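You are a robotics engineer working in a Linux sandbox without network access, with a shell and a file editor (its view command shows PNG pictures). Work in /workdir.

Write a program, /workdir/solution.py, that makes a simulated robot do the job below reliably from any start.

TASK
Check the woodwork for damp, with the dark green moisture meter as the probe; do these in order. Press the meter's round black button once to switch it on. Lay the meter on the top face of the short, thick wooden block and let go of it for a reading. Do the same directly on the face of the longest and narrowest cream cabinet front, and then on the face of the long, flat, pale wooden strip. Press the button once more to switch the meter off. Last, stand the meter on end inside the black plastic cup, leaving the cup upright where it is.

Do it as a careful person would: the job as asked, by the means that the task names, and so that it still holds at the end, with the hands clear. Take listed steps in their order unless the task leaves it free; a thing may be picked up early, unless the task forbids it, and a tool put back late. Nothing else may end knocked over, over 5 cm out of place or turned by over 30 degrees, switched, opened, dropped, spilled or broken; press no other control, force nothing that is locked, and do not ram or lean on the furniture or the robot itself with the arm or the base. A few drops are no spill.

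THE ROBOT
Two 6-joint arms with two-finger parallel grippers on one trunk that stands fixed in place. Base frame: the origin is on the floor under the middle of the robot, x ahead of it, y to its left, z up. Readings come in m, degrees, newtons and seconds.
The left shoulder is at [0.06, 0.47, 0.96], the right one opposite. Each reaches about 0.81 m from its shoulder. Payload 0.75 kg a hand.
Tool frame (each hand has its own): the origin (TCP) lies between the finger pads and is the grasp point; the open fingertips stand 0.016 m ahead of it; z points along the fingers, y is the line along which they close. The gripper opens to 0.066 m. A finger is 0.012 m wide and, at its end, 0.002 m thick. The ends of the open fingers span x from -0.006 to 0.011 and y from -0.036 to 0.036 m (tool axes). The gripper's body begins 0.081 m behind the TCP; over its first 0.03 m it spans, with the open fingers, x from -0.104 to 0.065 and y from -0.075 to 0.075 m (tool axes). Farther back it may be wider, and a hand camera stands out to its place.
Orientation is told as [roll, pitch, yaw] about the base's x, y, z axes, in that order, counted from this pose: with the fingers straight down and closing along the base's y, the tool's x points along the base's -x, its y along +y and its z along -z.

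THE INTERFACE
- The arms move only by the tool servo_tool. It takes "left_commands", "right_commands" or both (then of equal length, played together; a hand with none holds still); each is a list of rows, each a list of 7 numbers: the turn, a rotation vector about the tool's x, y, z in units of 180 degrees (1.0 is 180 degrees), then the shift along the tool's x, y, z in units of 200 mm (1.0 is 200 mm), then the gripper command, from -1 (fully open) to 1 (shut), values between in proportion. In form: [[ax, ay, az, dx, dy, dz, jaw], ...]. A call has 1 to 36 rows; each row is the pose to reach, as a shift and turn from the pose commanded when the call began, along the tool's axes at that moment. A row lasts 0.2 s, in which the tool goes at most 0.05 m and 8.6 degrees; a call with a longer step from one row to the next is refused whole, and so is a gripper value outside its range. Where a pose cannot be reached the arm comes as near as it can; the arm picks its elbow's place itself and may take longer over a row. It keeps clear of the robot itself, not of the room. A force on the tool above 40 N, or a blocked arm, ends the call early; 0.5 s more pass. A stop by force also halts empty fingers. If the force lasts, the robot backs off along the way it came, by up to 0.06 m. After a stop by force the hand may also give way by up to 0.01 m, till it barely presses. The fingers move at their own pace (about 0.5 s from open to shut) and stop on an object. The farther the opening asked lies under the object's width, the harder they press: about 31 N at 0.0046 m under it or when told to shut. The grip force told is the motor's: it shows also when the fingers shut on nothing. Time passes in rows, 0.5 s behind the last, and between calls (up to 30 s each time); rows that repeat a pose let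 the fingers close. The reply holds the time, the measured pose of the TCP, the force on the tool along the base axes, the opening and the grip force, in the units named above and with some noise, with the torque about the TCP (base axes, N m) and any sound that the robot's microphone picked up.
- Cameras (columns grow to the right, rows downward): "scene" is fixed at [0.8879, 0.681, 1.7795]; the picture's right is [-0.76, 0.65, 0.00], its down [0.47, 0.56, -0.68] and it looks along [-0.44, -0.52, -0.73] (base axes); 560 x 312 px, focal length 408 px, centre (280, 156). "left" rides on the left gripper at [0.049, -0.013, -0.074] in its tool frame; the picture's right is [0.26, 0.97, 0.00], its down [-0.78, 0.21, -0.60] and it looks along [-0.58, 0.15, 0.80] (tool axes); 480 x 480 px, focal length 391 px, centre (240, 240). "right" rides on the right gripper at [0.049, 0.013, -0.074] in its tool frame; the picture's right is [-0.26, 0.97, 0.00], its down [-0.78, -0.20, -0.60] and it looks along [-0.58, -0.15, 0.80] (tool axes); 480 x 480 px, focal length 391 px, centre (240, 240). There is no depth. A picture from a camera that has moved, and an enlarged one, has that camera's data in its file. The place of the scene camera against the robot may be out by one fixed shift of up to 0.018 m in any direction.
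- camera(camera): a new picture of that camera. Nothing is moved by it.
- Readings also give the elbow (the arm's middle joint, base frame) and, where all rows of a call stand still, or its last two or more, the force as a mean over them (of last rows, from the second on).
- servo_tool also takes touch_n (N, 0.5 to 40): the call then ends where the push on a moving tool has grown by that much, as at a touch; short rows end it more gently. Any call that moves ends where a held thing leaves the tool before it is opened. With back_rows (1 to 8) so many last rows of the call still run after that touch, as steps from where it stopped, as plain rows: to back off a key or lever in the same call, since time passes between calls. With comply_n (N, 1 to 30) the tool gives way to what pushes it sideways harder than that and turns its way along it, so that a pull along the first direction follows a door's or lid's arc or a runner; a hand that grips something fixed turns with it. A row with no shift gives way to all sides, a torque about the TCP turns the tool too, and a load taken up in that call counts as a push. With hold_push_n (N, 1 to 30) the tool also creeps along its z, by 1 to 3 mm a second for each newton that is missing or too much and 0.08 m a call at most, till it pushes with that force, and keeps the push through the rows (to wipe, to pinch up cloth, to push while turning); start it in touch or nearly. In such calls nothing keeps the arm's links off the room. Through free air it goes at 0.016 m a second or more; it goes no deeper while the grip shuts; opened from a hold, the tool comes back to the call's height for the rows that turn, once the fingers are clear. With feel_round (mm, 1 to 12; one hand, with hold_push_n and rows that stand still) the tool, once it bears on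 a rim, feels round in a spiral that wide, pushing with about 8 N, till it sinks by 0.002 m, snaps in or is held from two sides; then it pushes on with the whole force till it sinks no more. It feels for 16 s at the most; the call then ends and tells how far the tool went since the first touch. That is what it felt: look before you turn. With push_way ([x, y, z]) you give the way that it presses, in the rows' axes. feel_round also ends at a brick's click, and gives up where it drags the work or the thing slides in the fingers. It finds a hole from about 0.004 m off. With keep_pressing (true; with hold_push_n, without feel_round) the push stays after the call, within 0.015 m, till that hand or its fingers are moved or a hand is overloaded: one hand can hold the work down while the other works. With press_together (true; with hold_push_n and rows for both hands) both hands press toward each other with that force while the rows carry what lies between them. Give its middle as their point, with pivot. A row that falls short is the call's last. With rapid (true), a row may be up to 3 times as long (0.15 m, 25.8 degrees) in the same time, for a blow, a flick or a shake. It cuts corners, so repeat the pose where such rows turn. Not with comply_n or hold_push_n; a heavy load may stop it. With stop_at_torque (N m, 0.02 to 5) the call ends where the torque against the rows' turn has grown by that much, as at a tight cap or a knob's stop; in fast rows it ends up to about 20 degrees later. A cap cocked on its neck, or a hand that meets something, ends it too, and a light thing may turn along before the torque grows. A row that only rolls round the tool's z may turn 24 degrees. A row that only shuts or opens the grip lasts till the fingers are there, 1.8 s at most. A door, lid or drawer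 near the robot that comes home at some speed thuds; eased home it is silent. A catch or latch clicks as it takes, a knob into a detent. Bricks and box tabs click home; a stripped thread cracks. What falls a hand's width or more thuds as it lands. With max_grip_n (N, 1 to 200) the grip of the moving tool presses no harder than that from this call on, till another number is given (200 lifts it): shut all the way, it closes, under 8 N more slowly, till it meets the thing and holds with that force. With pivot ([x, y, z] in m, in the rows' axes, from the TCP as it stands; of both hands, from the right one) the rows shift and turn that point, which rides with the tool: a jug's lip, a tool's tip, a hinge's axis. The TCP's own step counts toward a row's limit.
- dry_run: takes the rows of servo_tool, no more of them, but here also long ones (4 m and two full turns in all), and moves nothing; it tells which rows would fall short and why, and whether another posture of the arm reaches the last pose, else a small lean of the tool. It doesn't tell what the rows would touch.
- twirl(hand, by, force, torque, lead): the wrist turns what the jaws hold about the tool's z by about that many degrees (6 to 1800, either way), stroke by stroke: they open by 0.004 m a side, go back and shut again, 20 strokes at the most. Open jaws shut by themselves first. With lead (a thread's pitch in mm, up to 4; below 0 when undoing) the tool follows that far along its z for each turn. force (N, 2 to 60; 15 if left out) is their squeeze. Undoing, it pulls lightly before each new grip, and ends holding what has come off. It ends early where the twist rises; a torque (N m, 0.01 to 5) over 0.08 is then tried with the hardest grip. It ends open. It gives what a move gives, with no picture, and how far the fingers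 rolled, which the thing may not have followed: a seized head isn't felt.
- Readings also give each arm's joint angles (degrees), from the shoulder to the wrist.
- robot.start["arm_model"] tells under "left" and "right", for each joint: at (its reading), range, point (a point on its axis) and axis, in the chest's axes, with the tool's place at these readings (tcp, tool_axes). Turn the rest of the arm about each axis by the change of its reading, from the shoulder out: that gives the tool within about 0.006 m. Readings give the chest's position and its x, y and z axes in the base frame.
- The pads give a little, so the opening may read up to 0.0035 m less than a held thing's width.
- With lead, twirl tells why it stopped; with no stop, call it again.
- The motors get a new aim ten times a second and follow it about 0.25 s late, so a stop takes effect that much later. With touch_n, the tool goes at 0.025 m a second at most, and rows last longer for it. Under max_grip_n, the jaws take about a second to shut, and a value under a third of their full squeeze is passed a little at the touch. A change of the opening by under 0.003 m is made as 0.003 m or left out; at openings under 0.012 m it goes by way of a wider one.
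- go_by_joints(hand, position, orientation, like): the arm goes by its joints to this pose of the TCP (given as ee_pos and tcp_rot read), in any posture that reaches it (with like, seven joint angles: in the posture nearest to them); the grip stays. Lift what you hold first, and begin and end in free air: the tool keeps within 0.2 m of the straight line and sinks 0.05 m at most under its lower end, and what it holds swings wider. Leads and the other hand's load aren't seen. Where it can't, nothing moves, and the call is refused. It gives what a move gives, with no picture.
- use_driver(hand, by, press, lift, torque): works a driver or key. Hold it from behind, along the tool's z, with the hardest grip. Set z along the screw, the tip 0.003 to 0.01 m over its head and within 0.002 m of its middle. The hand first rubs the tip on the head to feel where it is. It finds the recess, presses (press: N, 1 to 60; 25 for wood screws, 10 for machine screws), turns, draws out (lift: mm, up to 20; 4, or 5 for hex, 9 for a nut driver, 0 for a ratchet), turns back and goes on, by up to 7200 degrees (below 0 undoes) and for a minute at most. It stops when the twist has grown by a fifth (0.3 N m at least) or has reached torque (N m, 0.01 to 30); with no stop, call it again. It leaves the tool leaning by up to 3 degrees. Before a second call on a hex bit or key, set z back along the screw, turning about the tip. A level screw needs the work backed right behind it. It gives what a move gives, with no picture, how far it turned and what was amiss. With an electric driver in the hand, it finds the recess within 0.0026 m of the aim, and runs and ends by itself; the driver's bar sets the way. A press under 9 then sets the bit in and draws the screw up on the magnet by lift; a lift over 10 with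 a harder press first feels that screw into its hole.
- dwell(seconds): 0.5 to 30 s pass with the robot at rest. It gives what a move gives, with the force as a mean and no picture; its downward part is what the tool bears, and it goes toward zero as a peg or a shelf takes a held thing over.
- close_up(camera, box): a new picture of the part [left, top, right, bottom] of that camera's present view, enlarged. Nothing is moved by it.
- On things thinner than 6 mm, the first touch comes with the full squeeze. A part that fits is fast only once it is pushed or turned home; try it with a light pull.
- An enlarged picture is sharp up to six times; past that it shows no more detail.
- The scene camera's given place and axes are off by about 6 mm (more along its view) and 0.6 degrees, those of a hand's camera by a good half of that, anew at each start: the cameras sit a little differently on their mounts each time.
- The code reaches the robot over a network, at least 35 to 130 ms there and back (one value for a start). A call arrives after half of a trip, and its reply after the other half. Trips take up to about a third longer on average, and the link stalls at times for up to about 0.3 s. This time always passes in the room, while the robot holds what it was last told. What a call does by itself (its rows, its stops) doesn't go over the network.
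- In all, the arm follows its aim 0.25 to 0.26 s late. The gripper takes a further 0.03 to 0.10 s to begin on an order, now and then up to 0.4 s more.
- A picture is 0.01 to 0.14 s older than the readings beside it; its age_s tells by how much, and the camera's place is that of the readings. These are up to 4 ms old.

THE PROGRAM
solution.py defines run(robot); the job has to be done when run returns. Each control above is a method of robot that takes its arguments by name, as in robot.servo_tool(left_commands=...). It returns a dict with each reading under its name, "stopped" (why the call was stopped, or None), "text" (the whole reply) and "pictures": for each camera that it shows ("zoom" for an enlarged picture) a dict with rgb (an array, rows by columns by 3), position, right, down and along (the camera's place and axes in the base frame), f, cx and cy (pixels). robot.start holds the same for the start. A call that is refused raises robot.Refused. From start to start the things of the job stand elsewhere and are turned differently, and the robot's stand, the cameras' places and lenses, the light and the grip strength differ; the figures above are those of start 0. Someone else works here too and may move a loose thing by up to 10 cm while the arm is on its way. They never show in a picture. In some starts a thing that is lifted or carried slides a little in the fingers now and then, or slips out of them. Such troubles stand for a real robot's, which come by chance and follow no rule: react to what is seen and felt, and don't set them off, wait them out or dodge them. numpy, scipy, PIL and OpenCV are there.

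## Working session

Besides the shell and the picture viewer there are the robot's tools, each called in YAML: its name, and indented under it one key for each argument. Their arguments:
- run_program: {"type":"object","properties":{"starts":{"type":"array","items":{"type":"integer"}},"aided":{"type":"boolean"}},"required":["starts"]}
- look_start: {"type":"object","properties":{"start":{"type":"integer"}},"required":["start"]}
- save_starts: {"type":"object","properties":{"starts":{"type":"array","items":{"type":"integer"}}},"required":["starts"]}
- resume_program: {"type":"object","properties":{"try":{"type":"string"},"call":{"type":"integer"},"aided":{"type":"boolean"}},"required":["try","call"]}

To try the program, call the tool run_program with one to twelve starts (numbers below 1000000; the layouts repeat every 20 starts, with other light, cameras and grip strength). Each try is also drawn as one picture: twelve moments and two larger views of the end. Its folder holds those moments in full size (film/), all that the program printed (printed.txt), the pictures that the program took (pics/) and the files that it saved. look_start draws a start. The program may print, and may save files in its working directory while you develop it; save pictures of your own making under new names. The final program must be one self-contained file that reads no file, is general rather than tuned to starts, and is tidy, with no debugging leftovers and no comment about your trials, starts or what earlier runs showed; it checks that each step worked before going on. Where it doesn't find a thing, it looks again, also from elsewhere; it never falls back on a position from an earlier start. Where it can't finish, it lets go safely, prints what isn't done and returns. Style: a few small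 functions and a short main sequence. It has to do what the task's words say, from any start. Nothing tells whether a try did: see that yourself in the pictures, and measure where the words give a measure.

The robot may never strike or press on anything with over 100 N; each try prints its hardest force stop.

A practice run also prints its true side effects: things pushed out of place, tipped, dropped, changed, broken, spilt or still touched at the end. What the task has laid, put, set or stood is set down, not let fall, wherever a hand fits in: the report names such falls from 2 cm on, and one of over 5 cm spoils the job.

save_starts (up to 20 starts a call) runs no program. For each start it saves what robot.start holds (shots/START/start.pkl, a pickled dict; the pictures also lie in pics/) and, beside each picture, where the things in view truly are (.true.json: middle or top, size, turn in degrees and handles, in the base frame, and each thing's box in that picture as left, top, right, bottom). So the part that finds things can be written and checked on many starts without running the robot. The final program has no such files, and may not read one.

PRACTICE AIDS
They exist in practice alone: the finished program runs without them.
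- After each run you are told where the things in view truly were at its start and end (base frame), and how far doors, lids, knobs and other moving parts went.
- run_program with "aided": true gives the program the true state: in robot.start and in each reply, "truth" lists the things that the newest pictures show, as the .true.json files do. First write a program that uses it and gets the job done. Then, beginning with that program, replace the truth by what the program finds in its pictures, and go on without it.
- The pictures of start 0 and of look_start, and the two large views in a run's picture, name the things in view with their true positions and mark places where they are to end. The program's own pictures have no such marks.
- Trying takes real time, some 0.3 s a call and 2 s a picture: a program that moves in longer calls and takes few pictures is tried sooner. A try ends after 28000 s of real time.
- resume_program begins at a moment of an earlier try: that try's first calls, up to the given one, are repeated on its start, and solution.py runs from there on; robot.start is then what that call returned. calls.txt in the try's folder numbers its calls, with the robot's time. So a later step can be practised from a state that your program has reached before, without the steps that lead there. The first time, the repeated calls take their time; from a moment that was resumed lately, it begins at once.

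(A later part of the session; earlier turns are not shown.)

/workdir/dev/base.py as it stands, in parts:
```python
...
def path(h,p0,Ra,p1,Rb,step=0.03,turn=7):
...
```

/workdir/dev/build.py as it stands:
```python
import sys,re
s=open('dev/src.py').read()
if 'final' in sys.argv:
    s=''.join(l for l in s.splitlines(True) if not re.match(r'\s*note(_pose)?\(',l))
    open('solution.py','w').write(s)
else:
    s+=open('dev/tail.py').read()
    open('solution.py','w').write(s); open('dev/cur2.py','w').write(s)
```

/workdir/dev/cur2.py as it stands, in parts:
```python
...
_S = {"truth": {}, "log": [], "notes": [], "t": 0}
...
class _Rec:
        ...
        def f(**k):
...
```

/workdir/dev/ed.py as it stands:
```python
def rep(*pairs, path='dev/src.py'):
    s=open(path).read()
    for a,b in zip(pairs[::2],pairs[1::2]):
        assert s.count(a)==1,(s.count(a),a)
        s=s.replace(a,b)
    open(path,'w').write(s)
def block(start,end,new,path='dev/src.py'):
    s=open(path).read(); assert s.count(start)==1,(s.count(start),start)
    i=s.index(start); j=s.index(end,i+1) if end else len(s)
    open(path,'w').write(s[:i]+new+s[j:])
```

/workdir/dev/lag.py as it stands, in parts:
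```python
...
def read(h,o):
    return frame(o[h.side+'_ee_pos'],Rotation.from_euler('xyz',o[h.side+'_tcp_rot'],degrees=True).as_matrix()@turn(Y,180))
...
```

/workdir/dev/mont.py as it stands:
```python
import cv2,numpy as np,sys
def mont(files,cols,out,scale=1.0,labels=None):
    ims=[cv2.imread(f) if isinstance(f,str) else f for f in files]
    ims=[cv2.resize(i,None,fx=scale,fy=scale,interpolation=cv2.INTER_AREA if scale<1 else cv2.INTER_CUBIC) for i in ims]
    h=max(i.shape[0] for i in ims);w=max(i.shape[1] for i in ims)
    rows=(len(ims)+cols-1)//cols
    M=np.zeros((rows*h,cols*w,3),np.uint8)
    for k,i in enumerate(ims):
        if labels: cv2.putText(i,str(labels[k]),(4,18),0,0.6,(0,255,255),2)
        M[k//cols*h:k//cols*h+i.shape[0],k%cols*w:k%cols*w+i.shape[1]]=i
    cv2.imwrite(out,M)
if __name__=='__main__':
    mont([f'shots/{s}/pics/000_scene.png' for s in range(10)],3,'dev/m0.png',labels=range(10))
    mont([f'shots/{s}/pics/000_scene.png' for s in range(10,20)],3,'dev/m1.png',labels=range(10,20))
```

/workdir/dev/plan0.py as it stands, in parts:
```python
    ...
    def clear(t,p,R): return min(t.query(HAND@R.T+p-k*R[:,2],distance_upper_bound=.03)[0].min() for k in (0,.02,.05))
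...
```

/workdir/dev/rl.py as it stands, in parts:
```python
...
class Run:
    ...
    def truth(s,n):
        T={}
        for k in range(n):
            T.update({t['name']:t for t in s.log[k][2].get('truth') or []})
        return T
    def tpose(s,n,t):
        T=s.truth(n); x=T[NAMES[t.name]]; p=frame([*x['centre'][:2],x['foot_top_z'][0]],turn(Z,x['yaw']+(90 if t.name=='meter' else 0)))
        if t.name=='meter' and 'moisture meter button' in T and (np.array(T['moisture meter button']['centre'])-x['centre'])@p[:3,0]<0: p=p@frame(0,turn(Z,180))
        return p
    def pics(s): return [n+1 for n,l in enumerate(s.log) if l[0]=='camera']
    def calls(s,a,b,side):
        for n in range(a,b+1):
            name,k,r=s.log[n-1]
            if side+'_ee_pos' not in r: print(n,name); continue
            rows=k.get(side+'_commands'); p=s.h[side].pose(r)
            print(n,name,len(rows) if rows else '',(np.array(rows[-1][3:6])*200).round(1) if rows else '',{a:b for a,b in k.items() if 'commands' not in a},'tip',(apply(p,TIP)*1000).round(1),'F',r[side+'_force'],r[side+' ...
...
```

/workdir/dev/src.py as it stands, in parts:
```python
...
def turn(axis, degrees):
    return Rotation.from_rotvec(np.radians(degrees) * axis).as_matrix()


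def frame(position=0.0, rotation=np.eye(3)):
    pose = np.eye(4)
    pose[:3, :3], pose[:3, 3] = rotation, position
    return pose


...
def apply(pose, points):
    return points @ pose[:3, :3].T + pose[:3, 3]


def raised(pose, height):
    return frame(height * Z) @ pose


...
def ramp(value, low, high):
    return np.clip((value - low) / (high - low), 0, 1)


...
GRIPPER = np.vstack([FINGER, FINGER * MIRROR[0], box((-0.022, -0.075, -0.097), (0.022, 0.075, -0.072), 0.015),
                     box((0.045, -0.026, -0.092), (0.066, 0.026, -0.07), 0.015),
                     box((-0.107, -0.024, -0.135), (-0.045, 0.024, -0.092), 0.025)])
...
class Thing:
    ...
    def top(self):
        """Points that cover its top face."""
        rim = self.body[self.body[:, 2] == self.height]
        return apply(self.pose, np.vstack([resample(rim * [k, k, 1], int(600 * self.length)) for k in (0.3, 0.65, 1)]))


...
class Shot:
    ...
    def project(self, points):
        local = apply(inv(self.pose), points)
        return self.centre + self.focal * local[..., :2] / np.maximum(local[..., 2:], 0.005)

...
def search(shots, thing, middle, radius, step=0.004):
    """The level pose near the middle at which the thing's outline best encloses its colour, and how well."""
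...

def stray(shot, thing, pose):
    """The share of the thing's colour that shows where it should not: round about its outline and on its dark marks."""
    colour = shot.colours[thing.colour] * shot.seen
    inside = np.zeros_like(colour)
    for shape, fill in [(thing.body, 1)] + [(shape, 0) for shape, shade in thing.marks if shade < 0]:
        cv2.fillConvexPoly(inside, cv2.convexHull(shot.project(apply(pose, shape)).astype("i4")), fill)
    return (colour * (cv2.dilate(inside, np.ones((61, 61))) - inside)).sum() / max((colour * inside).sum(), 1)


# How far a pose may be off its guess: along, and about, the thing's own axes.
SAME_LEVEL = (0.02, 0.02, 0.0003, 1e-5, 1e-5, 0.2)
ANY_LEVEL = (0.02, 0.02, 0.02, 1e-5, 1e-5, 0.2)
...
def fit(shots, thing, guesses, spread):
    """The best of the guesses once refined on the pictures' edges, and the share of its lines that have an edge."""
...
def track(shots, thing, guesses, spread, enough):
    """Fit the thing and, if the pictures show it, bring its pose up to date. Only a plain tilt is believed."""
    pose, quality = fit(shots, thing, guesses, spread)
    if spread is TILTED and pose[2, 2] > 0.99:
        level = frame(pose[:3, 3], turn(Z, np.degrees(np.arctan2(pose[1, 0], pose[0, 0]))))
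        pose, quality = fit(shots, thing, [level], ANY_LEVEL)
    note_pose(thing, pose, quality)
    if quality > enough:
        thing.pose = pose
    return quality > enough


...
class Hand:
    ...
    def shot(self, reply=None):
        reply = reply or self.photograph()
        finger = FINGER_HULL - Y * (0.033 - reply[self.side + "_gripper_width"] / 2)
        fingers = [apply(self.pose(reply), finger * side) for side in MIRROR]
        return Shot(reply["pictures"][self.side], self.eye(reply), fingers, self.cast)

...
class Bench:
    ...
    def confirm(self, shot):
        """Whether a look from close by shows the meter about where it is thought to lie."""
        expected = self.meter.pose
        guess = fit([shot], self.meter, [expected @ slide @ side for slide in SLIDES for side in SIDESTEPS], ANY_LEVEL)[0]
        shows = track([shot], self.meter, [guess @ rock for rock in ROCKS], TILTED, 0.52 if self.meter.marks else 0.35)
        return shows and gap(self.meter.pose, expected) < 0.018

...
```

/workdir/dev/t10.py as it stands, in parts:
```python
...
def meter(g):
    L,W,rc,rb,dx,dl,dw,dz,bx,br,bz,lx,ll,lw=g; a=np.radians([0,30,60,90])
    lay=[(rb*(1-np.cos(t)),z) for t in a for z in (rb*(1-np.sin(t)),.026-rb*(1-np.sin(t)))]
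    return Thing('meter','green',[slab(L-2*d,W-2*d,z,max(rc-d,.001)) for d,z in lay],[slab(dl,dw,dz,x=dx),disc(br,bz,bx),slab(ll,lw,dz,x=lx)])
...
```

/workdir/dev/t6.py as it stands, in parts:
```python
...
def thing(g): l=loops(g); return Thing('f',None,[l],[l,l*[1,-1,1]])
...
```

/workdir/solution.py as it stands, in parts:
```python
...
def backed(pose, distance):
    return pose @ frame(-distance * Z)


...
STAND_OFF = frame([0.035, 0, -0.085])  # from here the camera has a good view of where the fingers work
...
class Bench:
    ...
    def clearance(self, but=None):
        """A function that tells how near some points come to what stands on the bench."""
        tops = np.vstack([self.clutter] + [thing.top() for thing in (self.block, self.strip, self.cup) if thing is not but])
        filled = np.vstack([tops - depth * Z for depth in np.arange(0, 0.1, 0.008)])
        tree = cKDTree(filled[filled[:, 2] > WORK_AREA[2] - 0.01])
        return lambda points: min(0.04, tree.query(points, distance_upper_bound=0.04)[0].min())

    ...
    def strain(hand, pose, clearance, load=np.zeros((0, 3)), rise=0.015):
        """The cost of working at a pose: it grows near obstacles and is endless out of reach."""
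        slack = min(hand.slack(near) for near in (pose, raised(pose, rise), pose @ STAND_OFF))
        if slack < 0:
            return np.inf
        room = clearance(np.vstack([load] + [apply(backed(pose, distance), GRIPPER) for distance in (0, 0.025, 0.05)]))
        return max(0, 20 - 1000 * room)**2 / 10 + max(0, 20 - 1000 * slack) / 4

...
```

View /workdir/dev/o.png

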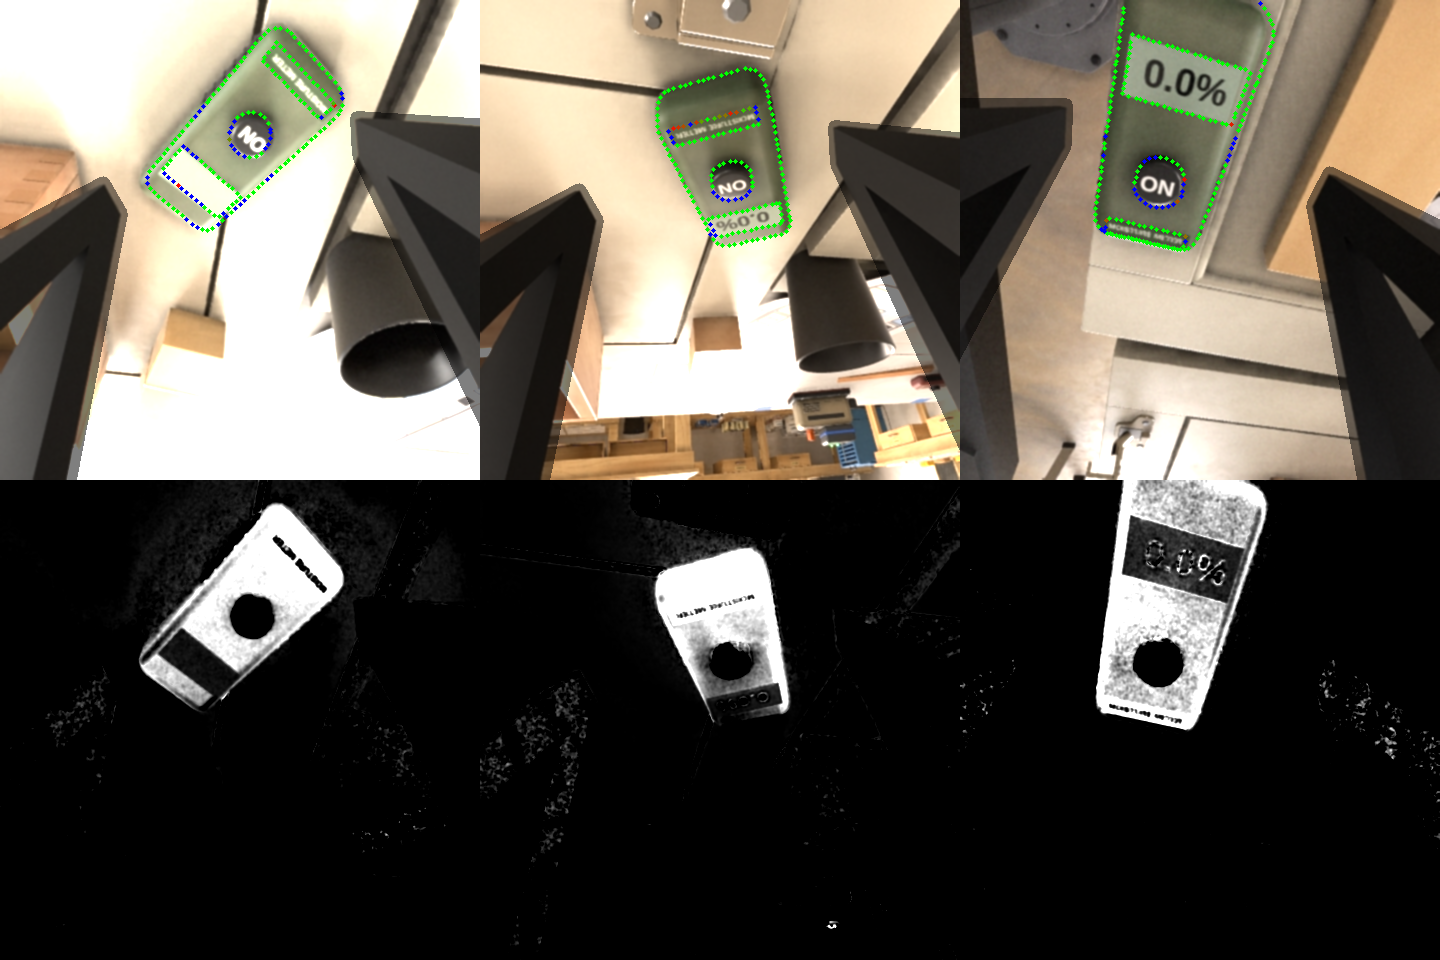

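```bash
cd /workdir; cp dev/src.py dev/src_032.py; python3 - <<'E'
import sys; sys.path.insert(0,'dev')
from ed import *
rep('''    colour = shot.colours[thing.colour] * shot.seen
    inside = np.zeros_like(colour)''','''    colour = ramp(shot.colours[thing.colour], 0.3, 0.7) * shot.seen
    inside = np.zeros_like(colour)''',
'''        level = frame(pose[:3, 3], turn(Z, np.degrees(np.arctan2(pose[1, 0], pose[0, 0]))))
        pose, quality = fit(shots, thing, [level], ANY_LEVEL)''','''        face, yaw = apply(pose, thing.height * Z), np.degrees(np.arctan2(pose[1, 0], pose[0, 0]))
        level = frame(face - thing.height * Z, turn(Z, yaw))
        pose, quality = fit(shots, thing, [raised(level, rise) for rise in (0, -0.004, 0.004)], ANY_LEVEL)''')
E
python3 dev/build.py
cat > dev/u9.py <<'E'
from rl import *
import re,sys
from multiprocessing import Pool
def job(f):
    r=Run(f[5:]); b=r.b; m=b.meter; L=open(f+'/notes.txt').read().split('\n'); out=[]; rng=np.random.default_rng(len(L))
    for i,l in enumerate(L):
        g=re.search(r'\[(\d+) .*\smeter q ([-\d.]+) at \[(.*?)\] yaw (\S+) err \[(.*?)\].* tilt (\d+)',l)
        if g and 'rec meter' not in L[i-1] and 'hold' not in L[i-1] and int(g[6])<20:
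            n=int(g[1]); q0=float(g[2])
            if q0>.66 and rng.random()>.3: continue
            s=r.shot(n); p=frame(np.array(g[3].split(),float)-.013*Z,turn(Z,float(g[4]))); tp=r.tpose(n,m)
            def one(e):
                m.pose=e; cur2._S['notes'].clear(); ok=b.confirm(s); t=cur2._S['notes'][-1]
                at=np.array(re.search(r'at \[(.*?)\]',t)[1].split(),float)
                return float(t.split(' q ')[1].split()[0]),at
            q,at=one(frame(rng.normal(0,.003,3))@p)
            a=rng.uniform(0,6.3); wrong=[p@frame(0,turn(Z,180)),frame(rng.uniform(.035,.1)*np.array([np.cos(a),np.sin(a),0]))@p,p@frame(rng.choice([-1,1])*rng.uniform(.04,.06)*X)][rng.integers(3)]
            qf,atf=one(wrong)
            near=norm(atf-apply(wrong,.013*Z))<.018
            out.append((f[5:],n,q0,q,np.array(g[5].split(),float),(at-apply(tp,.013*Z))*1000,qf if near else -1))
    return out
if __name__=='__main__':
    with Pool(2) as p: R=sum(p.map(job,sorted(glob.glob('runs/03[012]*')),1),[])
    pickle.dump(R,open('dev/conf2.pkl','wb'))
    print(len(R),'old',np.percentile([x[2] for x in R],[0,1,5,25,50]),'new',np.percentile([x[3] for x in R],[0,1,5,25,50]))
    for x in sorted(R,key=lambda x:x[3])[:12]: print(x[0],x[1],x[2],x[3],x[4],x[5].round(1))
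    print('false',sorted([(x[6],x[0],x[1]) for x in R])[::-1][:10])
    print('z err old',np.std([x[4][2] for x in R]),'new',np.std([x[5][2] for x in R]))
E
OMP_NUM_THREADS=1 timeout 575 python3 dev/u9.py
```

```text
180 old [0.31   0.45   0.5385 0.63   0.675 ] new [0.54   0.5579 0.61   0.67   0.72  ]
031_start209 140 0.51 0.54 [-3.2  0.1 -1.8] [-3.  0. -3.]
032_start220 70 0.45 0.55 [-0.3  3.2 -5. ] [-2.  3. -2.]
032_start220 94 0.31 0.56 [-0.3  3.5 -7. ] [-2.  4. -5.]
030_start188 106 0.57 0.58 [ 6.6 -0.3 -0.7] [ 7.  0. -1.]
031_start208 100 0.6 0.6 [ 5.9  0.  -1.4] [ 6.  0. -1.]
032_start220 78 0.49 0.6 [-0.3  3.1 -5.3] [ 1.  2. -6.]
030_start184 177 0.59 0.61 [ 1.1 -1.5 -4.7] [ 1. -1. -5.]
030_start191 176 0.57 0.61 [ 1.9 -1.6 -3.6] [ 2. -2. -4.]
031_start208 106 0.61 0.61 [ 6.2 -0.  -0.9] [ 6.  0. -1.]
032_start218 107 0.61 0.61 [ 9.9 -1.7 -0.9] [10. -2. -1.]
032_start220 86 0.5 0.61 [-0.5  2.9 -4.6] [ 1.  2. -5.]
031_start204 148 0.62 0.62 [ 1.4 -1.2 -5.4] [ 1. -1. -5.]
false [(0.74, '030_start195', 73), (0.65, '031_start200', 235), (0.65, '031_start200', 134), (0.65, '031_start200', 72), (0.64, '032_start219', 137), (0.64, '031_start203', 200), (0.64, '031_start201', 107), (0.61, '032_start221', 111), (0.6, '031_start205', 138), (0.6, '031_start201', 101)]
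z err old 2.145884663176081 new 2.1802919161218255
```

```bash
cd /workdir; python3 - <<'E'
s=open('dev/u9.py').read()
s=s.replace("wrong=[p@frame(0,turn(Z,180)),","wrong=[p@frame(0,turn(Z,rng.choice([-1,1])*rng.uniform(25,60))),").replace("            q,at=one(frame(rng.normal(0,.003,3))@p)\n","            q,at=q0,p[:3,3]\n").replace("[rng.integers(3)]","[(kind:=rng.integers(3))]").replace("qf if near else -1))","qf if near else -1,kind,(atf-apply(tp,.013*Z)).round(3),cur2._S['notes'][-1][-22:]))").replace("(x[6],x[0],x[1])","(x[6],x[0],x[1],int(x[7]),str(x[8]),x[9])")
open('dev/u10.py','w').write(s)
E
OMP_NUM_THREADS=1 timeout 575 python3 dev/u10.py | grep false | tr ')' '\n'
```

```text
false [(0.69, '031_start201', 133, 1, '[ 0.1   -0.052  0.   ]', '-0.041  0.871] yaw -87'
, (0.53, '031_start201', 107, 1, '[0.103 0.02  0.013]', '-0.357  0.922] yaw 158'
, (0.31, '031_start206', 140, 1, '[-0.075  0.045  0.006]', '34 0.058 0.877] yaw 86'
, (0.29, '032_start219', 137, 0, '[ 0.012 -0.002 -0.008]', ' 0.003 0.863] yaw -123'
, (0.29, '030_start186', 166, 2, '[0.002 0.046 0.012]', '4 0.056 0.883] yaw -93'
, (0.24, '031_start207', 167, 2, '[ 0.     0.067 -0.001]', '08 0.372 0.862] yaw 87'
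, (0.21, '032_start220', 86, 0, '[-0.006 -0.001 -0.001]', '-0.257  0.87 ] yaw 131'
, (0.2, '031_start200', 134, 1, '[-0.007 -0.089  0.007]', '-0.081  0.878] yaw -92'
, (0.19, '032_start215', 83, 1, '[ 0.046 -0.092  0.007]', '0.351  0.878] yaw -155'
, (0.17, '032_start218', 107, 2, '[ 0.064 -0.014  0.005]', '-0.312  0.914] yaw -13'
]
```

```bash
cd /workdir; python3 - <<'E'
import sys; sys.path.insert(0,'dev')
from ed import *
block('def stray(shot, thing, pose):','# How far a pose may','''def stray(shot, thing, pose):
    """How much of the thing's colour shows round about its outline and on its dark marks, against how much shows on it."""
    colour = ramp(shot.colours[thing.colour], 0.3, 0.7) * shot.seen
    inside = np.zeros_like(colour)
    for shape, fill in [(thing.body, 1)] + [(shape, 0) for shape, shade in thing.marks if shade < 0]:
        cv2.fillConvexPoly(inside, cv2.convexHull(shot.project(apply(pose, shape)).astype("i4")), fill)
    around = cv2.dilate(inside, np.ones((61, 61))) - inside
    return (colour * around + 0.005 * shot.seen * inside).sum() / max((colour * inside).sum(), 1)


''')
rep('TILTED, 0.52 if self.meter.marks else 0.35)','TILTED, 0.38)')
E
python3 dev/build.py; OMP_NUM_THREADS=1 timeout 575 python3 dev/u10.py | grep false | tr ')' '\n'
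```

```text
false [(0.28, '032_start219', 137, 0, '[ 0.012 -0.002 -0.008]', ' 0.003 0.863] yaw -123'
, (0.27, '030_start186', 166, 2, '[0.002 0.046 0.012]', '4 0.056 0.883] yaw -93'
, (0.23, '031_start207', 167, 2, '[ 0.     0.067 -0.001]', '08 0.372 0.862] yaw 87'
, (0.19, '032_start220', 86, 0, '[-0.006 -0.001 -0.001]', '-0.257  0.87 ] yaw 131'
, (0.19, '031_start200', 134, 1, '[-0.007 -0.089  0.007]', '-0.081  0.878] yaw -92'
, (0.14, '030_start182', 241, 0, '[-0.01  -0.005  0.001]', '-0.     0.883] yaw 104'
, (0.13, '032_start218', 107, 2, '[ 0.064 -0.014  0.005]', '-0.312  0.914] yaw -13'
, (0.13, '030_start186', 125, 0, '[-0.005  0.011  0.   ]', '0.307  0.909] yaw -157'
, (0.12, '032_start203', 278, 0, '[ 0.    -0.007  0.003]', '-0.011  0.885] yaw -55'
, (0.09, '032_start203', 212, 2, '[0.    0.042 0.001]', '6 0.296 0.864] yaw -92'
]
```

```bash
cd /workdir; OMP_NUM_THREADS=1 timeout 575 python3 dev/u9.py | grep -v false; tail -14 runs/032_start213/notes.txt | cut -c1-160
```

```text
180 old [0.31   0.45   0.5385 0.63   0.675 ] new [0.52 0.54 0.6  0.66 0.71]
031_start209 140 0.51 0.52 [-3.2  0.1 -1.8] [-3.  0. -3.]
032_start220 70 0.45 0.54 [-0.3  3.2 -5. ] [-2.  3. -2.]
032_start220 94 0.31 0.54 [-0.3  3.5 -7. ] [-2.  4. -5.]
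030_start188 106 0.57 0.56 [ 6.6 -0.3 -0.7] [ 7.  0. -1.]
031_start208 100 0.6 0.58 [ 5.9  0.  -1.4] [ 6.  0. -1.]
031_start208 106 0.61 0.59 [ 6.2 -0.  -0.9] [ 6.  0. -1.]
032_start220 78 0.49 0.59 [-0.3  3.1 -5.3] [ 1.  2. -6.]
030_start184 177 0.59 0.6 [ 1.1 -1.5 -4.7] [ 1. -1. -5.]
030_start191 176 0.57 0.6 [ 1.9 -1.6 -3.6] [ 2. -2. -4.]
032_start215 111 0.61 0.6 [ 0.9  0.7 -2.4] [ 1.  1. -2.]
032_start220 86 0.5 0.6 [-0.5  2.9 -4.6] [ 1.  2. -5.]
031_start201 107 0.63 0.61 [ 2.7 -0.2 -1.7] [ 3.  0. -2.]
z err old 2.145884663176081 new 2.1802919161218255
[294 508s] rec meter [0.85]
[294 508s]     meter q 0.73 at [0.415 0.004 0.879] yaw 90 err [-0.1  2.4 -3.3] -0.3 tilt 0
[297 512s] rec cup [0.77]
[297 512s]     cup q 0.89 at [ 0.551 -0.22   0.888] yaw 17 err [-0.4  1.1  1.1] 29.2 tilt 0
[297 512s] plan right cup 42.0 lean 40 tip [-0.038  0.     0.009] posture [  0.52 -52.34  74.27 -79.8 ]
[300 519s]     meter q 0.87 at [0.416 0.006 0.88 ] yaw 89 err [ 1.4  4.1 -1.8] -1.0 tilt 0
[307 530s] sink 6 [ 0.6  0.1 -0.4] [3.7, 2.2, 5.7]
[314 543s] hold 0.75 [-1.7  0.1  1.8] [ 0.2 -1.1  0.5]
[314 543s]     meter q 0.75 at [ 0.55  -0.22   1.041] yaw 172 err [ 0.7  1.2 -1.9] 32.3 tilt 90
[314 543s]     cup q 0.96 at [ 0.551 -0.221  0.888] yaw 19 err [-0.5  0.3  1. ] 30.6 tilt 0
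[326 561s] sink 6 [ 0.4 -0.7  5.5] [3.3, 3.7, 3.8]
[333 571s]     cup q 0.80 at [ 0.55  -0.225  0.888] yaw 18 err [-1.1  1.4  1.2] 35.3 tilt 0
[333 571s] green 0.8266856
[334 577s] cpu 53
```

```bash
cd /workdir; python3 - <<'E'
import sys; sys.path.insert(0,'dev')
from rl import *
r=Run('032_start213'); last=None
for n in r.pics():
    c=r.truth(n).get('black plastic cup')
    if c and (c['centre'],c['yaw'])!=last: last=(c['centre'],c['yaw']); print(n,last,c['tilt'])
print(r.pics())
r.calls(116,152,'right')
E
grep -n "plan\|hold\|sink" runs/032_start213/notes.txt | cut -c1-150
```

```text
1 ([0.555, -0.228, 0.887], 90.0) 0
159 ([0.551, -0.221, 0.887], 78.0) 0
333 ([0.551, -0.226, 0.887], 73.0) 0
[1, 4, 7, 10, 13, 16, 19, 22, 25, 27, 30, 33, 36, 39, 42, 45, 48, 51, 54, 63, 65, 68, 71, 85, 101, 105, 108, 123, 159, 162, 176, 194, 198, 201, 213, 231, 234, 237, 240, 253, 269, 274, 278, 288, 291, 294, 297, 300, 314, 333]
116 servo_tool 5 [0. 0. 0.] {'max_grip_n': 200} tip [ 729.4 -336.8  903.6] F [-4.0, -1.5, 5.5] 0.0545  
117 servo_tool 5 [-57.5  -2.8 -55.5] {} tip [ 728.3 -336.5  956.9] F [-15.2, -5.9, -8.0] 0.0545  
118 servo_tool 2 [-18.9  -1.9 -18.5] {} tip [ 729.6 -336.4  968.5] F [-1.4, -0.8, -9.5] 0.0545  
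119 servo_tool 1 [-10.3  -1.4 -10.8] {} tip [ 729.5 -336.3  988.9] F [29.0, 10.8, 1.6] 0.0545  
120 servo_tool 28 [ 340.5  184.9 -356.5] {} tip [317.6   4.2 993.8] F [8.7, 9.4, 2.7] 0.0545  
121 servo_tool 4 [53.7  8.  58.7] {} tip [312.8   5.9 924.7] F [2.1, 3.2, 4.9] 0.0545  
122 dwell   {'seconds': 0.5} tip [312.6   5.9 924.1] F [1.5, 2.1, 4.8] 0.0545  
123 camera
124 servo_tool 9 [ 8.5 -0.5  8.5] {} tip [316.1   8.2 913.1] F [1.2, 3.1, 4.0] 0.0545  
125 servo_tool 4 [9.8 3.1 6.7] {} tip [314.5   6.9 901.5] F [1.8, 3.1, 4.4] 0.0545  
126 servo_tool 4 [9.2 1.4 7.7] {} tip [313.9   7.2 889.3] F [3.1, 2.6, 4.7] 0.0545  
127 servo_tool 2 [4.  0.2 3. ] {} tip [313.5   6.7 883.8] F [0.7, 0.3, 3.7] 0.0545  
128 servo_tool 2 [4.  0.2 3. ] {} tip [313.9   7.1 879.4] F [2.8, 2.0, 4.2] 0.0545  
129 servo_tool 2 [4.  0.2 3. ] {} tip [314.1   7.4 875.8] F [2.4, 0.9, 4.6] 0.0545  
130 servo_tool 2 [4.  0.2 2.9] {} tip [314.8   8.5 875.1] F [1.6, 0.7, 7.3] 0.0545  
131 servo_tool 2 [4.1 0.2 2.9] {} tip [315.1   9.3 872.1] F [2.0, 4.0, 8.2] 0.0545  
132 servo_tool 2 [4.1 0.2 2.9] {} tip [315.4   9.3 867.1] F [1.4, 3.6, 8.3] 0.0545  
133 servo_tool 2 [4.1 0.2 2.9] {} tip [315.7  10.1 866. ] F [-0.1, 0.5, 12.0] 0.0545  
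134 servo_tool 7 [-98.2  -4.  -68.9] {} tip [310.4   6.7 950.6] F [-1.2, -2.0, -9.6] 0.0545  
135 servo_tool 2 [-28.9  -5.2 -19.6] {} tip [314.2  10.3 985.3] F [-1.1, 0.0, -10.7] 0.0545  
136 servo_tool 32 [ 205.6 -406.9 -269.2] {} tip [ 725.2 -336.8  990.6] F [-24.4, -9.3, -4.6] 0.0545  
137 servo_tool 3 [29.   2.1 28.9] {} tip [ 734.3 -340.2  950.3] F [-24.7, -11.4, -2.6] 0.0545  
138 servo_tool 4 [11.3  3.3  4.6] {} tip [ 735.3 -337.1  945.1] F [1.4, 1.4, 4.2] 0.0545  
139 servo_tool 4 [11.3  0.1  4.7] {} tip [ 732.8 -336.3  933.3] F [5.1, 2.5, 4.7] 0.0545  
140 servo_tool 4 [9.8 0.2 6.9] {} tip [ 732.7 -336.2  921.8] F [5.8, 1.6, 4.1] 0.0545  
141 servo_tool 2 [4.1 0.2 2.9] {} tip [ 732.7 -336.2  917.2] F [4.6, 1.9, 4.0] 0.0545  
142 servo_tool 2 [4.1 0.2 2.9] {} tip [ 732.9 -336.5  912.2] F [4.6, 2.1, 4.4] 0.0545  
143 servo_tool 2 [4.1 0.2 2.9] {} tip [ 732.1 -336.6  905.8] F [1.8, 1.5, 4.2] 0.0545  
144 servo_tool 2 [4.1 0.2 2.9] {} tip [ 732.7 -336.5  904.4] F [5.1, 2.0, 5.1] 0.0545  
145 servo_tool 2 [4.1 0.2 2.8] {} tip [ 733.7 -336.1  904.5] F [2.0, 1.4, 7.4] 0.0545  
146 servo_tool 2 [4.1 0.2 2.8] {} tip [ 734.9 -336.   903.7] F [4.0, 3.3, 10.5] 0.0545  
147 servo_tool 2 [4.2 0.2 2.8] {} tip [ 735.9 -336.   903.7] F [4.8, 1.6, 10.9] 0.0545  
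148 servo_tool 2 [4.2 0.2 2.8] {} tip [ 736.7 -335.9  903.6] F [2.9, 2.3, 12.8] 0.0545  
149 servo_tool 2 [-8.4 -0.4 -5.4] {} tip [ 736.6 -336.   903.8] F [-6.6, -4.1, 5.6] 0.0545  
150 servo_tool 5 [0. 0. 0.] {'max_grip_n': 200} tip [ 736.6 -336.   904.2] F [2.1, 0.4, 0.2] 0.066  
151 servo_tool 4 [-20.9  -1.  -13.6] {} tip [ 730.8 -336.7  899.2] F [-13.8, -6.5, -3.1] 0.066  
152 servo_tool 4 [-26.8   0.1 -13.5] {} tip [ 735.5 -335.6  912.6] F [-2.2, -1.4, -8.0] 0.066  
20:[58 125s] sink 5 [ 0.2  0.8 20.6] [2.6, 1.4, 7.1]
30:[68 139s] plan right block 3.7 lean 45 tip [0.    0.    0.009] posture [  0.57 -37.76  48.71  58.28]
32:[78 158s] sink 13 [-0.4 -0.1 -1.6] [0.4, 2.2, 5.5]
33:[85 169s] hold 0.75 [-2.9  0.2  1.9] [ 0.5 -0.1 -0.6]
35:[93 180s] sink 14 [ 3.5  1.  -0.3] [16.3, 8.4, 12.6]
41:[105 201s] plan right cabinet front 82.4 lean 45 tip [0.    0.    0.009] posture [  0.42  63.33  27.87 -87.76]
43:[115 218s] sink 6 [ 0.1 -1.   0.3] [5.9, 2.3, 5.6]
44:[123 232s] hold 0.72 [-5.4 -0.2 -5.9] [ 0.4  8.9 -0.4]
46:[133 246s] sink 12 [  2.2   2.2 -15.1] [-0.1, 0.5, 12.0]
48:[148 270s] sink 29 [ 3.6  0.7 -7. ] [2.9, 2.3, 12.8]
51:[159 291s] plan right cabinet front 83.1 lean 40 tip [-0.024  0.     0.009] posture [  0.41  51.42  29.69 -77.48]
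53:[168 307s] sink 6 [ 1.7 -2.2 -0.2] [5.6, 3.1, 6.8]
54:[176 321s] hold 0.75 [ 0.1 -0.2  0.8] [ 0.2 -0.5 -0.8]
56:[186 334s] sink 12 [ 3.3  3.2 -8. ] [1.3, -0.5, 12.4]
64:[198 357s] plan left cabinet front 2.4 lean 0 tip [0.    0.    0.009] posture [ 0.44 -0.   62.39 55.27]
66:[207 372s] sink 4 [-0.5  0.5 -1.7] [2.9, -5.3, 6.1]
67:[213 381s] hold 0.76 [ 0.2 -0.3  1.6] [ 0.1  0.3 -0.7]
69:[223 395s] sink 22 [ 0.9 -0.8 -7.9] [8.1, -6.6, 18.3]
77:[237 415s] plan left strip 60.5 lean 15 tip [0.    0.    0.009] posture [  0.56 -10.4   70.77  43.64]
79:[247 431s] sink 5 [ 0.2  0.7 -2. ] [2.1, -1.9, 6.9]
80:[253 439s] hold 0.81 [ 1.1 -0.   0.2] [0.8 1.  0.1]
82:[261 451s] sink 12 [ 0.9 -1.4 -5.2] [12.2, -13.5, 15.7]
92:[283 490s] sink -5 [-0.6  0.2 14.5] [7.5, 11.2, 6.2]
105:[297 512s] plan right cup 42.0 lean 40 tip [-0.038  0.     0.009] posture [  0.52 -52.34  74.27 -79.8 ]
107:[307 530s] sink 6 [ 0.6  0.1 -0.4] [3.7, 2.2, 5.7]
108:[314 543s] hold 0.75 [-1.7  0.1  1.8] [ 0.2 -1.1  0.5]
111:[326 561s] sink 6 [ 0.4 -0.7  5.5] [3.3, 3.7, 3.8]
```

```bash
cd /workdir; cat > dev/u11.py <<'E'
from rl import *
import re
for f in sorted(glob.glob('runs/03[012]*')):
    r=Run(f[5:]); b=r.b; T={t['name']:t for t in r.start['truth']}
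    b.cup.pose=r.tpose(50,b.cup); b.block.pose=r.tpose(50,b.block)
    L=open(f+'/notes.txt').read(); m=re.search(r'\[(\d+) \d+s\] == standing',L); end=int(m[1]) if m else len(r.log)
    fill=lambda top: cKDTree(np.vstack([top-d*Z for d in np.arange(0,.06,.005)]))
    cup,cl=fill(b.cup.top()),fill(b.clutter)
    best={'cup':(9,0),'clutter':(9,0)}
    for n in range(50,end):
        rep=r.log[n-1][2]
        if 'right_ee_pos' not in rep or 'right_commands' not in r.log[n-1][1]: continue
        P=apply(r.h['right'].pose(rep),GRIPPER)
        for k,t in (('cup',cup),('clutter',cl)): best[k]=min(best[k],(t.query(P)[0].min(),n))
    holds=re.findall(r'hold ([\d.]+) \[.*?\] \[(.*?)\]\n.*err \[(.*?)\].* tilt (\d+)',L)
    big=[(h[0],h[1].split()[1],h[2].split()[2],h[3]) for h in holds if abs(float(h[1].split()[1]))>4]
    print(f[5:],{k:(round(v[0]*1000),v[1]) for k,v in best.items()},big)
E
python3 dev/u11.py
```

```text
030_start182 {'cup': (17, 80), 'clutter': (20, 111)} []
030_start183 {'cup': (3, 103), 'clutter': (28, 123)} [('0.79', '-7.', '-3.6', '1')]
030_start184 {'cup': (5, 83), 'clutter': (22, 58)} []
030_start185 {'cup': (16, 93), 'clutter': (13, 79)} []
030_start186 {'cup': (26, 118), 'clutter': (15, 100)} [('0.67', '-4.3', '2.9', '8')]
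030_start187 {'cup': (49, 115), 'clutter': (19, 80)} []
030_start188 {'cup': (35, 70), 'clutter': (12, 112)} []
030_start189 {'cup': (37, 100), 'clutter': (16, 101)} [('0.71', '-6.2', '-2.8', '1')]
030_start190 {'cup': (38, 100), 'clutter': (2, 80)} []
030_start191 {'cup': (33, 58), 'clutter': (20, 81)} []
030_start192 {'cup': (56, 106), 'clutter': (8, 81)} []
030_start195 {'cup': (31, 96), 'clutter': (12, 81)} []
031_start189 {'cup': (59, 116), 'clutter': (9, 116)} []
031_start200 {'cup': (55, 97), 'clutter': (11, 113)} []
031_start201 {'cup': (33, 111), 'clutter': (23, 79)} []
031_start202 {'cup': (15, 79), 'clutter': (20, 108)} []
031_start203 {'cup': (6, 101), 'clutter': (37, 93)} []
031_start204 {'cup': (4, 82), 'clutter': (24, 59)} []
031_start205 {'cup': (32, 157), 'clutter': (9, 120)} [('0.75', '-5.1', '1.1', '4')]
031_start206 {'cup': (28, 111), 'clutter': (18, 78)} []
031_start207 {'cup': (47, 91), 'clutter': (17, 110)} []
031_start208 {'cup': (49, 70), 'clutter': (12, 113)} [('0.73', '-6.', '-0.9', '96')]
031_start209 {'cup': (55, 113), 'clutter': (15, 113)} []
031_start210 {'cup': (27, 105), 'clutter': (1, 77)} []
032_start203 {'cup': (8, 118), 'clutter': (28, 154)} []
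032_start211 {'cup': (33, 58), 'clutter': (17, 79)} [('0.81', '-4.1', '0.1', '3')]
032_start212 {'cup': (41, 104), 'clutter': (10, 79)} []
032_start213 {'cup': (2, 154), 'clutter': (37, 151)} [('0.72', '8.9', '-6.9', '1')]
032_start214 {'cup': (50, 110), 'clutter': (17, 78)} []
032_start215 {'cup': (28, 106), 'clutter': (5, 91)} []
032_start216 {'cup': (22, 79), 'clutter': (23, 95)} []
032_start217 {'cup': (39, 58), 'clutter': (13, 113)} []
032_start218 {'cup': (41, 94), 'clutter': (16, 80)} []
032_start219 {'cup': (25, 105), 'clutter': (19, 114)} [('0.85', '-6.2', '-6.3', '3')]
032_start220 {'cup': (133, 92), 'clutter': (80, 92)} []
032_start221 {'cup': (27, 99), 'clutter': (47, 99)} []
```

```bash
cd /workdir; python3 - <<'E'
import sys; sys.path.insert(0,'dev')
from rl import *
for nm,n in (('030_start184',83),('030_start183',103),('031_start203',101),('031_start210',77),('030_start190',80)):
    r=Run(nm); print(nm,n); r.calls(n-2,n+3,'right'); print([l[:110] for l in open(f'runs/{nm}/notes.txt') if 'plan right' in l][:2])
    b=r.b; b.cup.pose=r.tpose(50,b.cup); P=apply(r.h['right'].pose(r.log[n-1][2]),GRIPPER)
    for k,top in (('cup',b.cup.top()),('clut',b.clutter)):
        d=cKDTree(np.vstack([top-d*Z for d in np.arange(0,.06,.005)])).query(P)[0]; print('  ',k,d.min().round(3),GRIPPER[d.argmin()],P[d.argmin()].round(3))
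E
```

```text
030_start184 83
81 servo_tool 2 [2.9 0.1 4.1] {} tip [ 582.2 -353.9  868.8] F [0.4, -0.1, 9.9] 0.0658  
82 servo_tool 2 [2.9 0.  4.1] {} tip [ 583.9 -352.8  867.9] F [2.4, 0.3, 12.5] 0.0658  
83 servo_tool 5 [0. 0. 0.] {'max_grip_n': 200} tip [ 584.3 -353.2  867.9] F [-5.8, -2.1, 10.8] 0.0545  
84 servo_tool 4 [-41.1   0.9 -56.6] {} tip [ 578.6 -354.8  902.1] F [-1.0, -1.4, -11.3] 0.0545  
85 servo_tool 2 [-22.7   1.4 -27.8] {} tip [ 583.5 -354.1  937.8] F [0.7, -0.5, -9.6] 0.0545  
86 servo_tool 8 [-101.5   81.5   60.2] {} tip [ 728.  -327.1  977.8] F [-27.1, -7.0, -7.4] 0.0545  
['[71 129s] plan right block 24.1 lean 35 tip [-0.012  0.     0.009] posture [ 0.57 -8.01 48.47 13.94]\n', '[109 185s] plan right cabinet front 81.2 lean 35 tip [-0.012  0.     0.009] posture [  0.44  37.17  32.29 -61.']
   cup 0.005 [ 0.00733333  0.075      -0.072     ] [ 0.562 -0.265  0.937]
   clut 0.035 [-0.021 -0.058 -0.028] [ 0.559 -0.406  0.915]
030_start183 103
101 servo_tool 4 [-19.9  -0.3 -15.2] {} tip [ 701.6 -301.2  899.4] F [-5.8, -2.5, -5.5] 0.0659  
102 servo_tool 4 [-23.1   1.3 -14.7] {} tip [ 705.9 -298.4  918.2] F [1.7, -0.1, -8.6] 0.0659  
103 servo_tool 9 [ 50.2  -5.8 -73.1] {} tip [ 622.4 -272.5  928.9] F [16.1, 9.1, -3.7] 0.0659  
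104 dwell   {'seconds': 2} tip [ 621.6 -272.7  928.7] F [15.5, 7.9, -4.5] 0.0659  
105 dwell   {'seconds': 0.5} tip [ 621.4 -272.7  928.9] F [13.9, 7.3, -4.0] 0.0659  
106 camera
['[72 136s] plan right block 25.4 lean 45 tip [ 0.036 -0.     0.009] posture [  0.56 -39.61  47.38  61.35]\n', '[111 196s] plan right cabinet front 92.1 lean 45 tip [0.    0.    0.009] posture [  0.44  60.58  32.6  -88.31]']
   cup 0.003 [ 0.014  0.047 -0.006] [ 0.616 -0.221  0.934]
   clut 0.067 [0.011 0.036 0.016] [ 0.631 -0.237  0.923]
031_start203 101
99 servo_tool 4 [9.3 0.4 7.7] {} tip [ 596.3 -284.3  886.9] F [2.3, 1.6, 5.4] 0.0659  
100 servo_tool 4 [ 9.6 -0.1  7.4] {} tip [ 594.5 -283.6  874.1] F [1.8, 0.1, 5.0] 0.0659  
101 servo_tool 2 [3.5 0.1 3.6] {} tip [ 594.5 -283.   869.2] F [2.2, 0.7, 5.6] 0.0659  
102 servo_tool 2 [3.5 0.1 3.6] {} tip [ 593.7 -283.3  864.4] F [2.9, 1.1, 5.6] 0.0659  
103 servo_tool 5 [0. 0. 0.] {'max_grip_n': 200} tip [ 593.8 -282.9  863.2] F [2.6, -0.7, 5.4] 0.0544  
104 servo_tool 5 [-63.4  -2.2 -63.8] {} tip [ 592.6 -286.   924.2] F [0.8, -0.1, -10.7] 0.0544  
['[92 188s] plan right block 23.7 lean 45 tip [ 0.036 -0.     0.009] posture [  0.55  37.81  46.19 -57.8 ]\n', '[135 255s] plan right block 42.6 lean 40 tip [ 0.012 -0.     0.009] posture [  0.57  15.5   46.96 -24.45]\n']
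   cup 0.006 [-0.024  0.06  -0.039] [ 0.584 -0.221  0.927]
   clut 0.081 [ 0.066 -0.026 -0.092] [ 0.473 -0.294  0.901]
031_start210 77
75 servo_tool 4 [ 9.4 -2.2  7.5] {} tip [ 428.5 -225.7  878.3] F [-0.7, -1.5, 6.0] 0.066  
76 servo_tool 4 [8.9 1.1 8. ] {} tip [ 429.8 -225.1  867.4] F [1.3, 1.1, 5.5] 0.066  
77 servo_tool 5 [0. 0. 0.] {'max_grip_n': 200} tip [ 429.8 -224.9  866.9] F [0.6, -0.6, 7.0] 0.0544  
78 servo_tool 5 [-64.7   0.4 -62.5] {} tip [ 427.  -227.2  936.1] F [1.5, -0.2, -11.9] 0.0544  
79 servo_tool 2 [-15.8   2.  -13.5] {} tip [ 429.5 -224.6  957.3] F [1.2, 1.4, -10.7] 0.0544  
80 servo_tool 16 [-205.3   68.7  209.7] {} tip [ 730.8 -260.2  979.3] F [-28.0, -10.9, -6.3] 0.0544  
['[68 143s] plan right block 41.7 lean 45 tip [ 0.036 -0.     0.009] posture [  0.57 -28.42  43.1   41.68]\n', '[104 204s] plan right cabinet front 96.2 lean 45 tip [ 0.036 -0.     0.009] posture [  0.42  64.74  33.92 -96.']
   cup 0.128 [-0.009  0.042  0.005] [ 0.445 -0.186  0.882]
   clut 0.001 [-0.006 -0.053 -0.017] [ 0.399 -0.271  0.896]
030_start190 80
78 servo_tool 2 [3.2 0.  3.8] {} tip [ 428.5 -225.6  868.2] F [1.8, 1.8, 5.9] 0.0659  
79 servo_tool 2 [3.2 0.  3.8] {} tip [ 428.2 -226.   863.3] F [0.6, 3.2, 7.6] 0.0659  
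80 servo_tool 5 [0. 0. 0.] {'max_grip_n': 200} tip [ 428.8 -227.1  863.1] F [-0.1, -1.0, 7.5] 0.0547  
81 servo_tool 5 [-58.8  -0.8 -68.1] {} tip [ 427.9 -227.3  930.8] F [-0.6, 0.6, -11.2] 0.0547  
82 servo_tool 2 [-14.6  -1.2 -16.8] {} tip [ 427.5 -228.   955.2] F [4.7, 5.9, -6.9] 0.0547  
83 servo_tool 15 [-213.2   66.1  182.6] {} tip [ 716.8 -265.6  973.1] F [-28.2, -11.2, -7.2] 0.0547  
['[69 129s] plan right block 38.5 lean 40 tip [ 0.036 -0.     0.009] posture [  0.57 -23.49  47.69  37.88]\n', '[106 187s] plan right cabinet front 85.9 lean 40 tip [ 0.036 -0.     0.009] posture [  0.43  52.2   34.26 -83.']
   cup 0.127 [-0.018  0.053 -0.017] [ 0.443 -0.176  0.901]
   clut 0.002 [ 0.012 -0.06  -0.039] [ 0.371 -0.271  0.899]
```

```bash
cd /workdir; python3 - <<'E'
import sys; sys.path.insert(0,'dev')
from ed import *
rep('''        room = clearance(np.vstack([load] + [apply(backed(pose, distance), GRIPPER) for distance in (0, 0.025, 0.05)]))
''','''        stops = pose, backed(pose, 0.025), backed(pose, 0.05), pose @ STAND_OFF
        room = clearance(np.vstack([load] + [apply(stop, GRIPPER) for stop in stops]))
''')
E
python3 dev/build.py; python3 dev/build.py final; python3 -m pyflakes solution.py 2>&1 | head; awk 'length>130' solution.py; grep -n "note" solution.py; wc solution.py; python3 dev/build.py
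```

```text
python3.13: No module named pyflakes
        return span, *np.degrees([np.arctan2(m[1, 2], -m[2, 2]), np.arccos(np.clip(m[0, 2], -1, 1)), np.arctan2(m[0, 1], -m[0, 0])])
        traits = np.array([[*(pose @ self.mount)[:3, 2] * 200, *np.multiply(self.posture(pose)[1:], (0.7, 0.5, 0.7))] for pose in poses])
    return [(200 * abs(offset) + 0.03 * lean, frame(0, turn(Z, end)) @ frame([-offset, 0, 0.009], attitude(0, lean)) @ frame(-TIP))
        return [(130 * abs(x) + 4 * abs(np.sin(np.radians(yaw))), self.block.pose @ frame([x, 0, self.block.height], turn(Z, yaw)))
  978  6127 51104 solution.py
```

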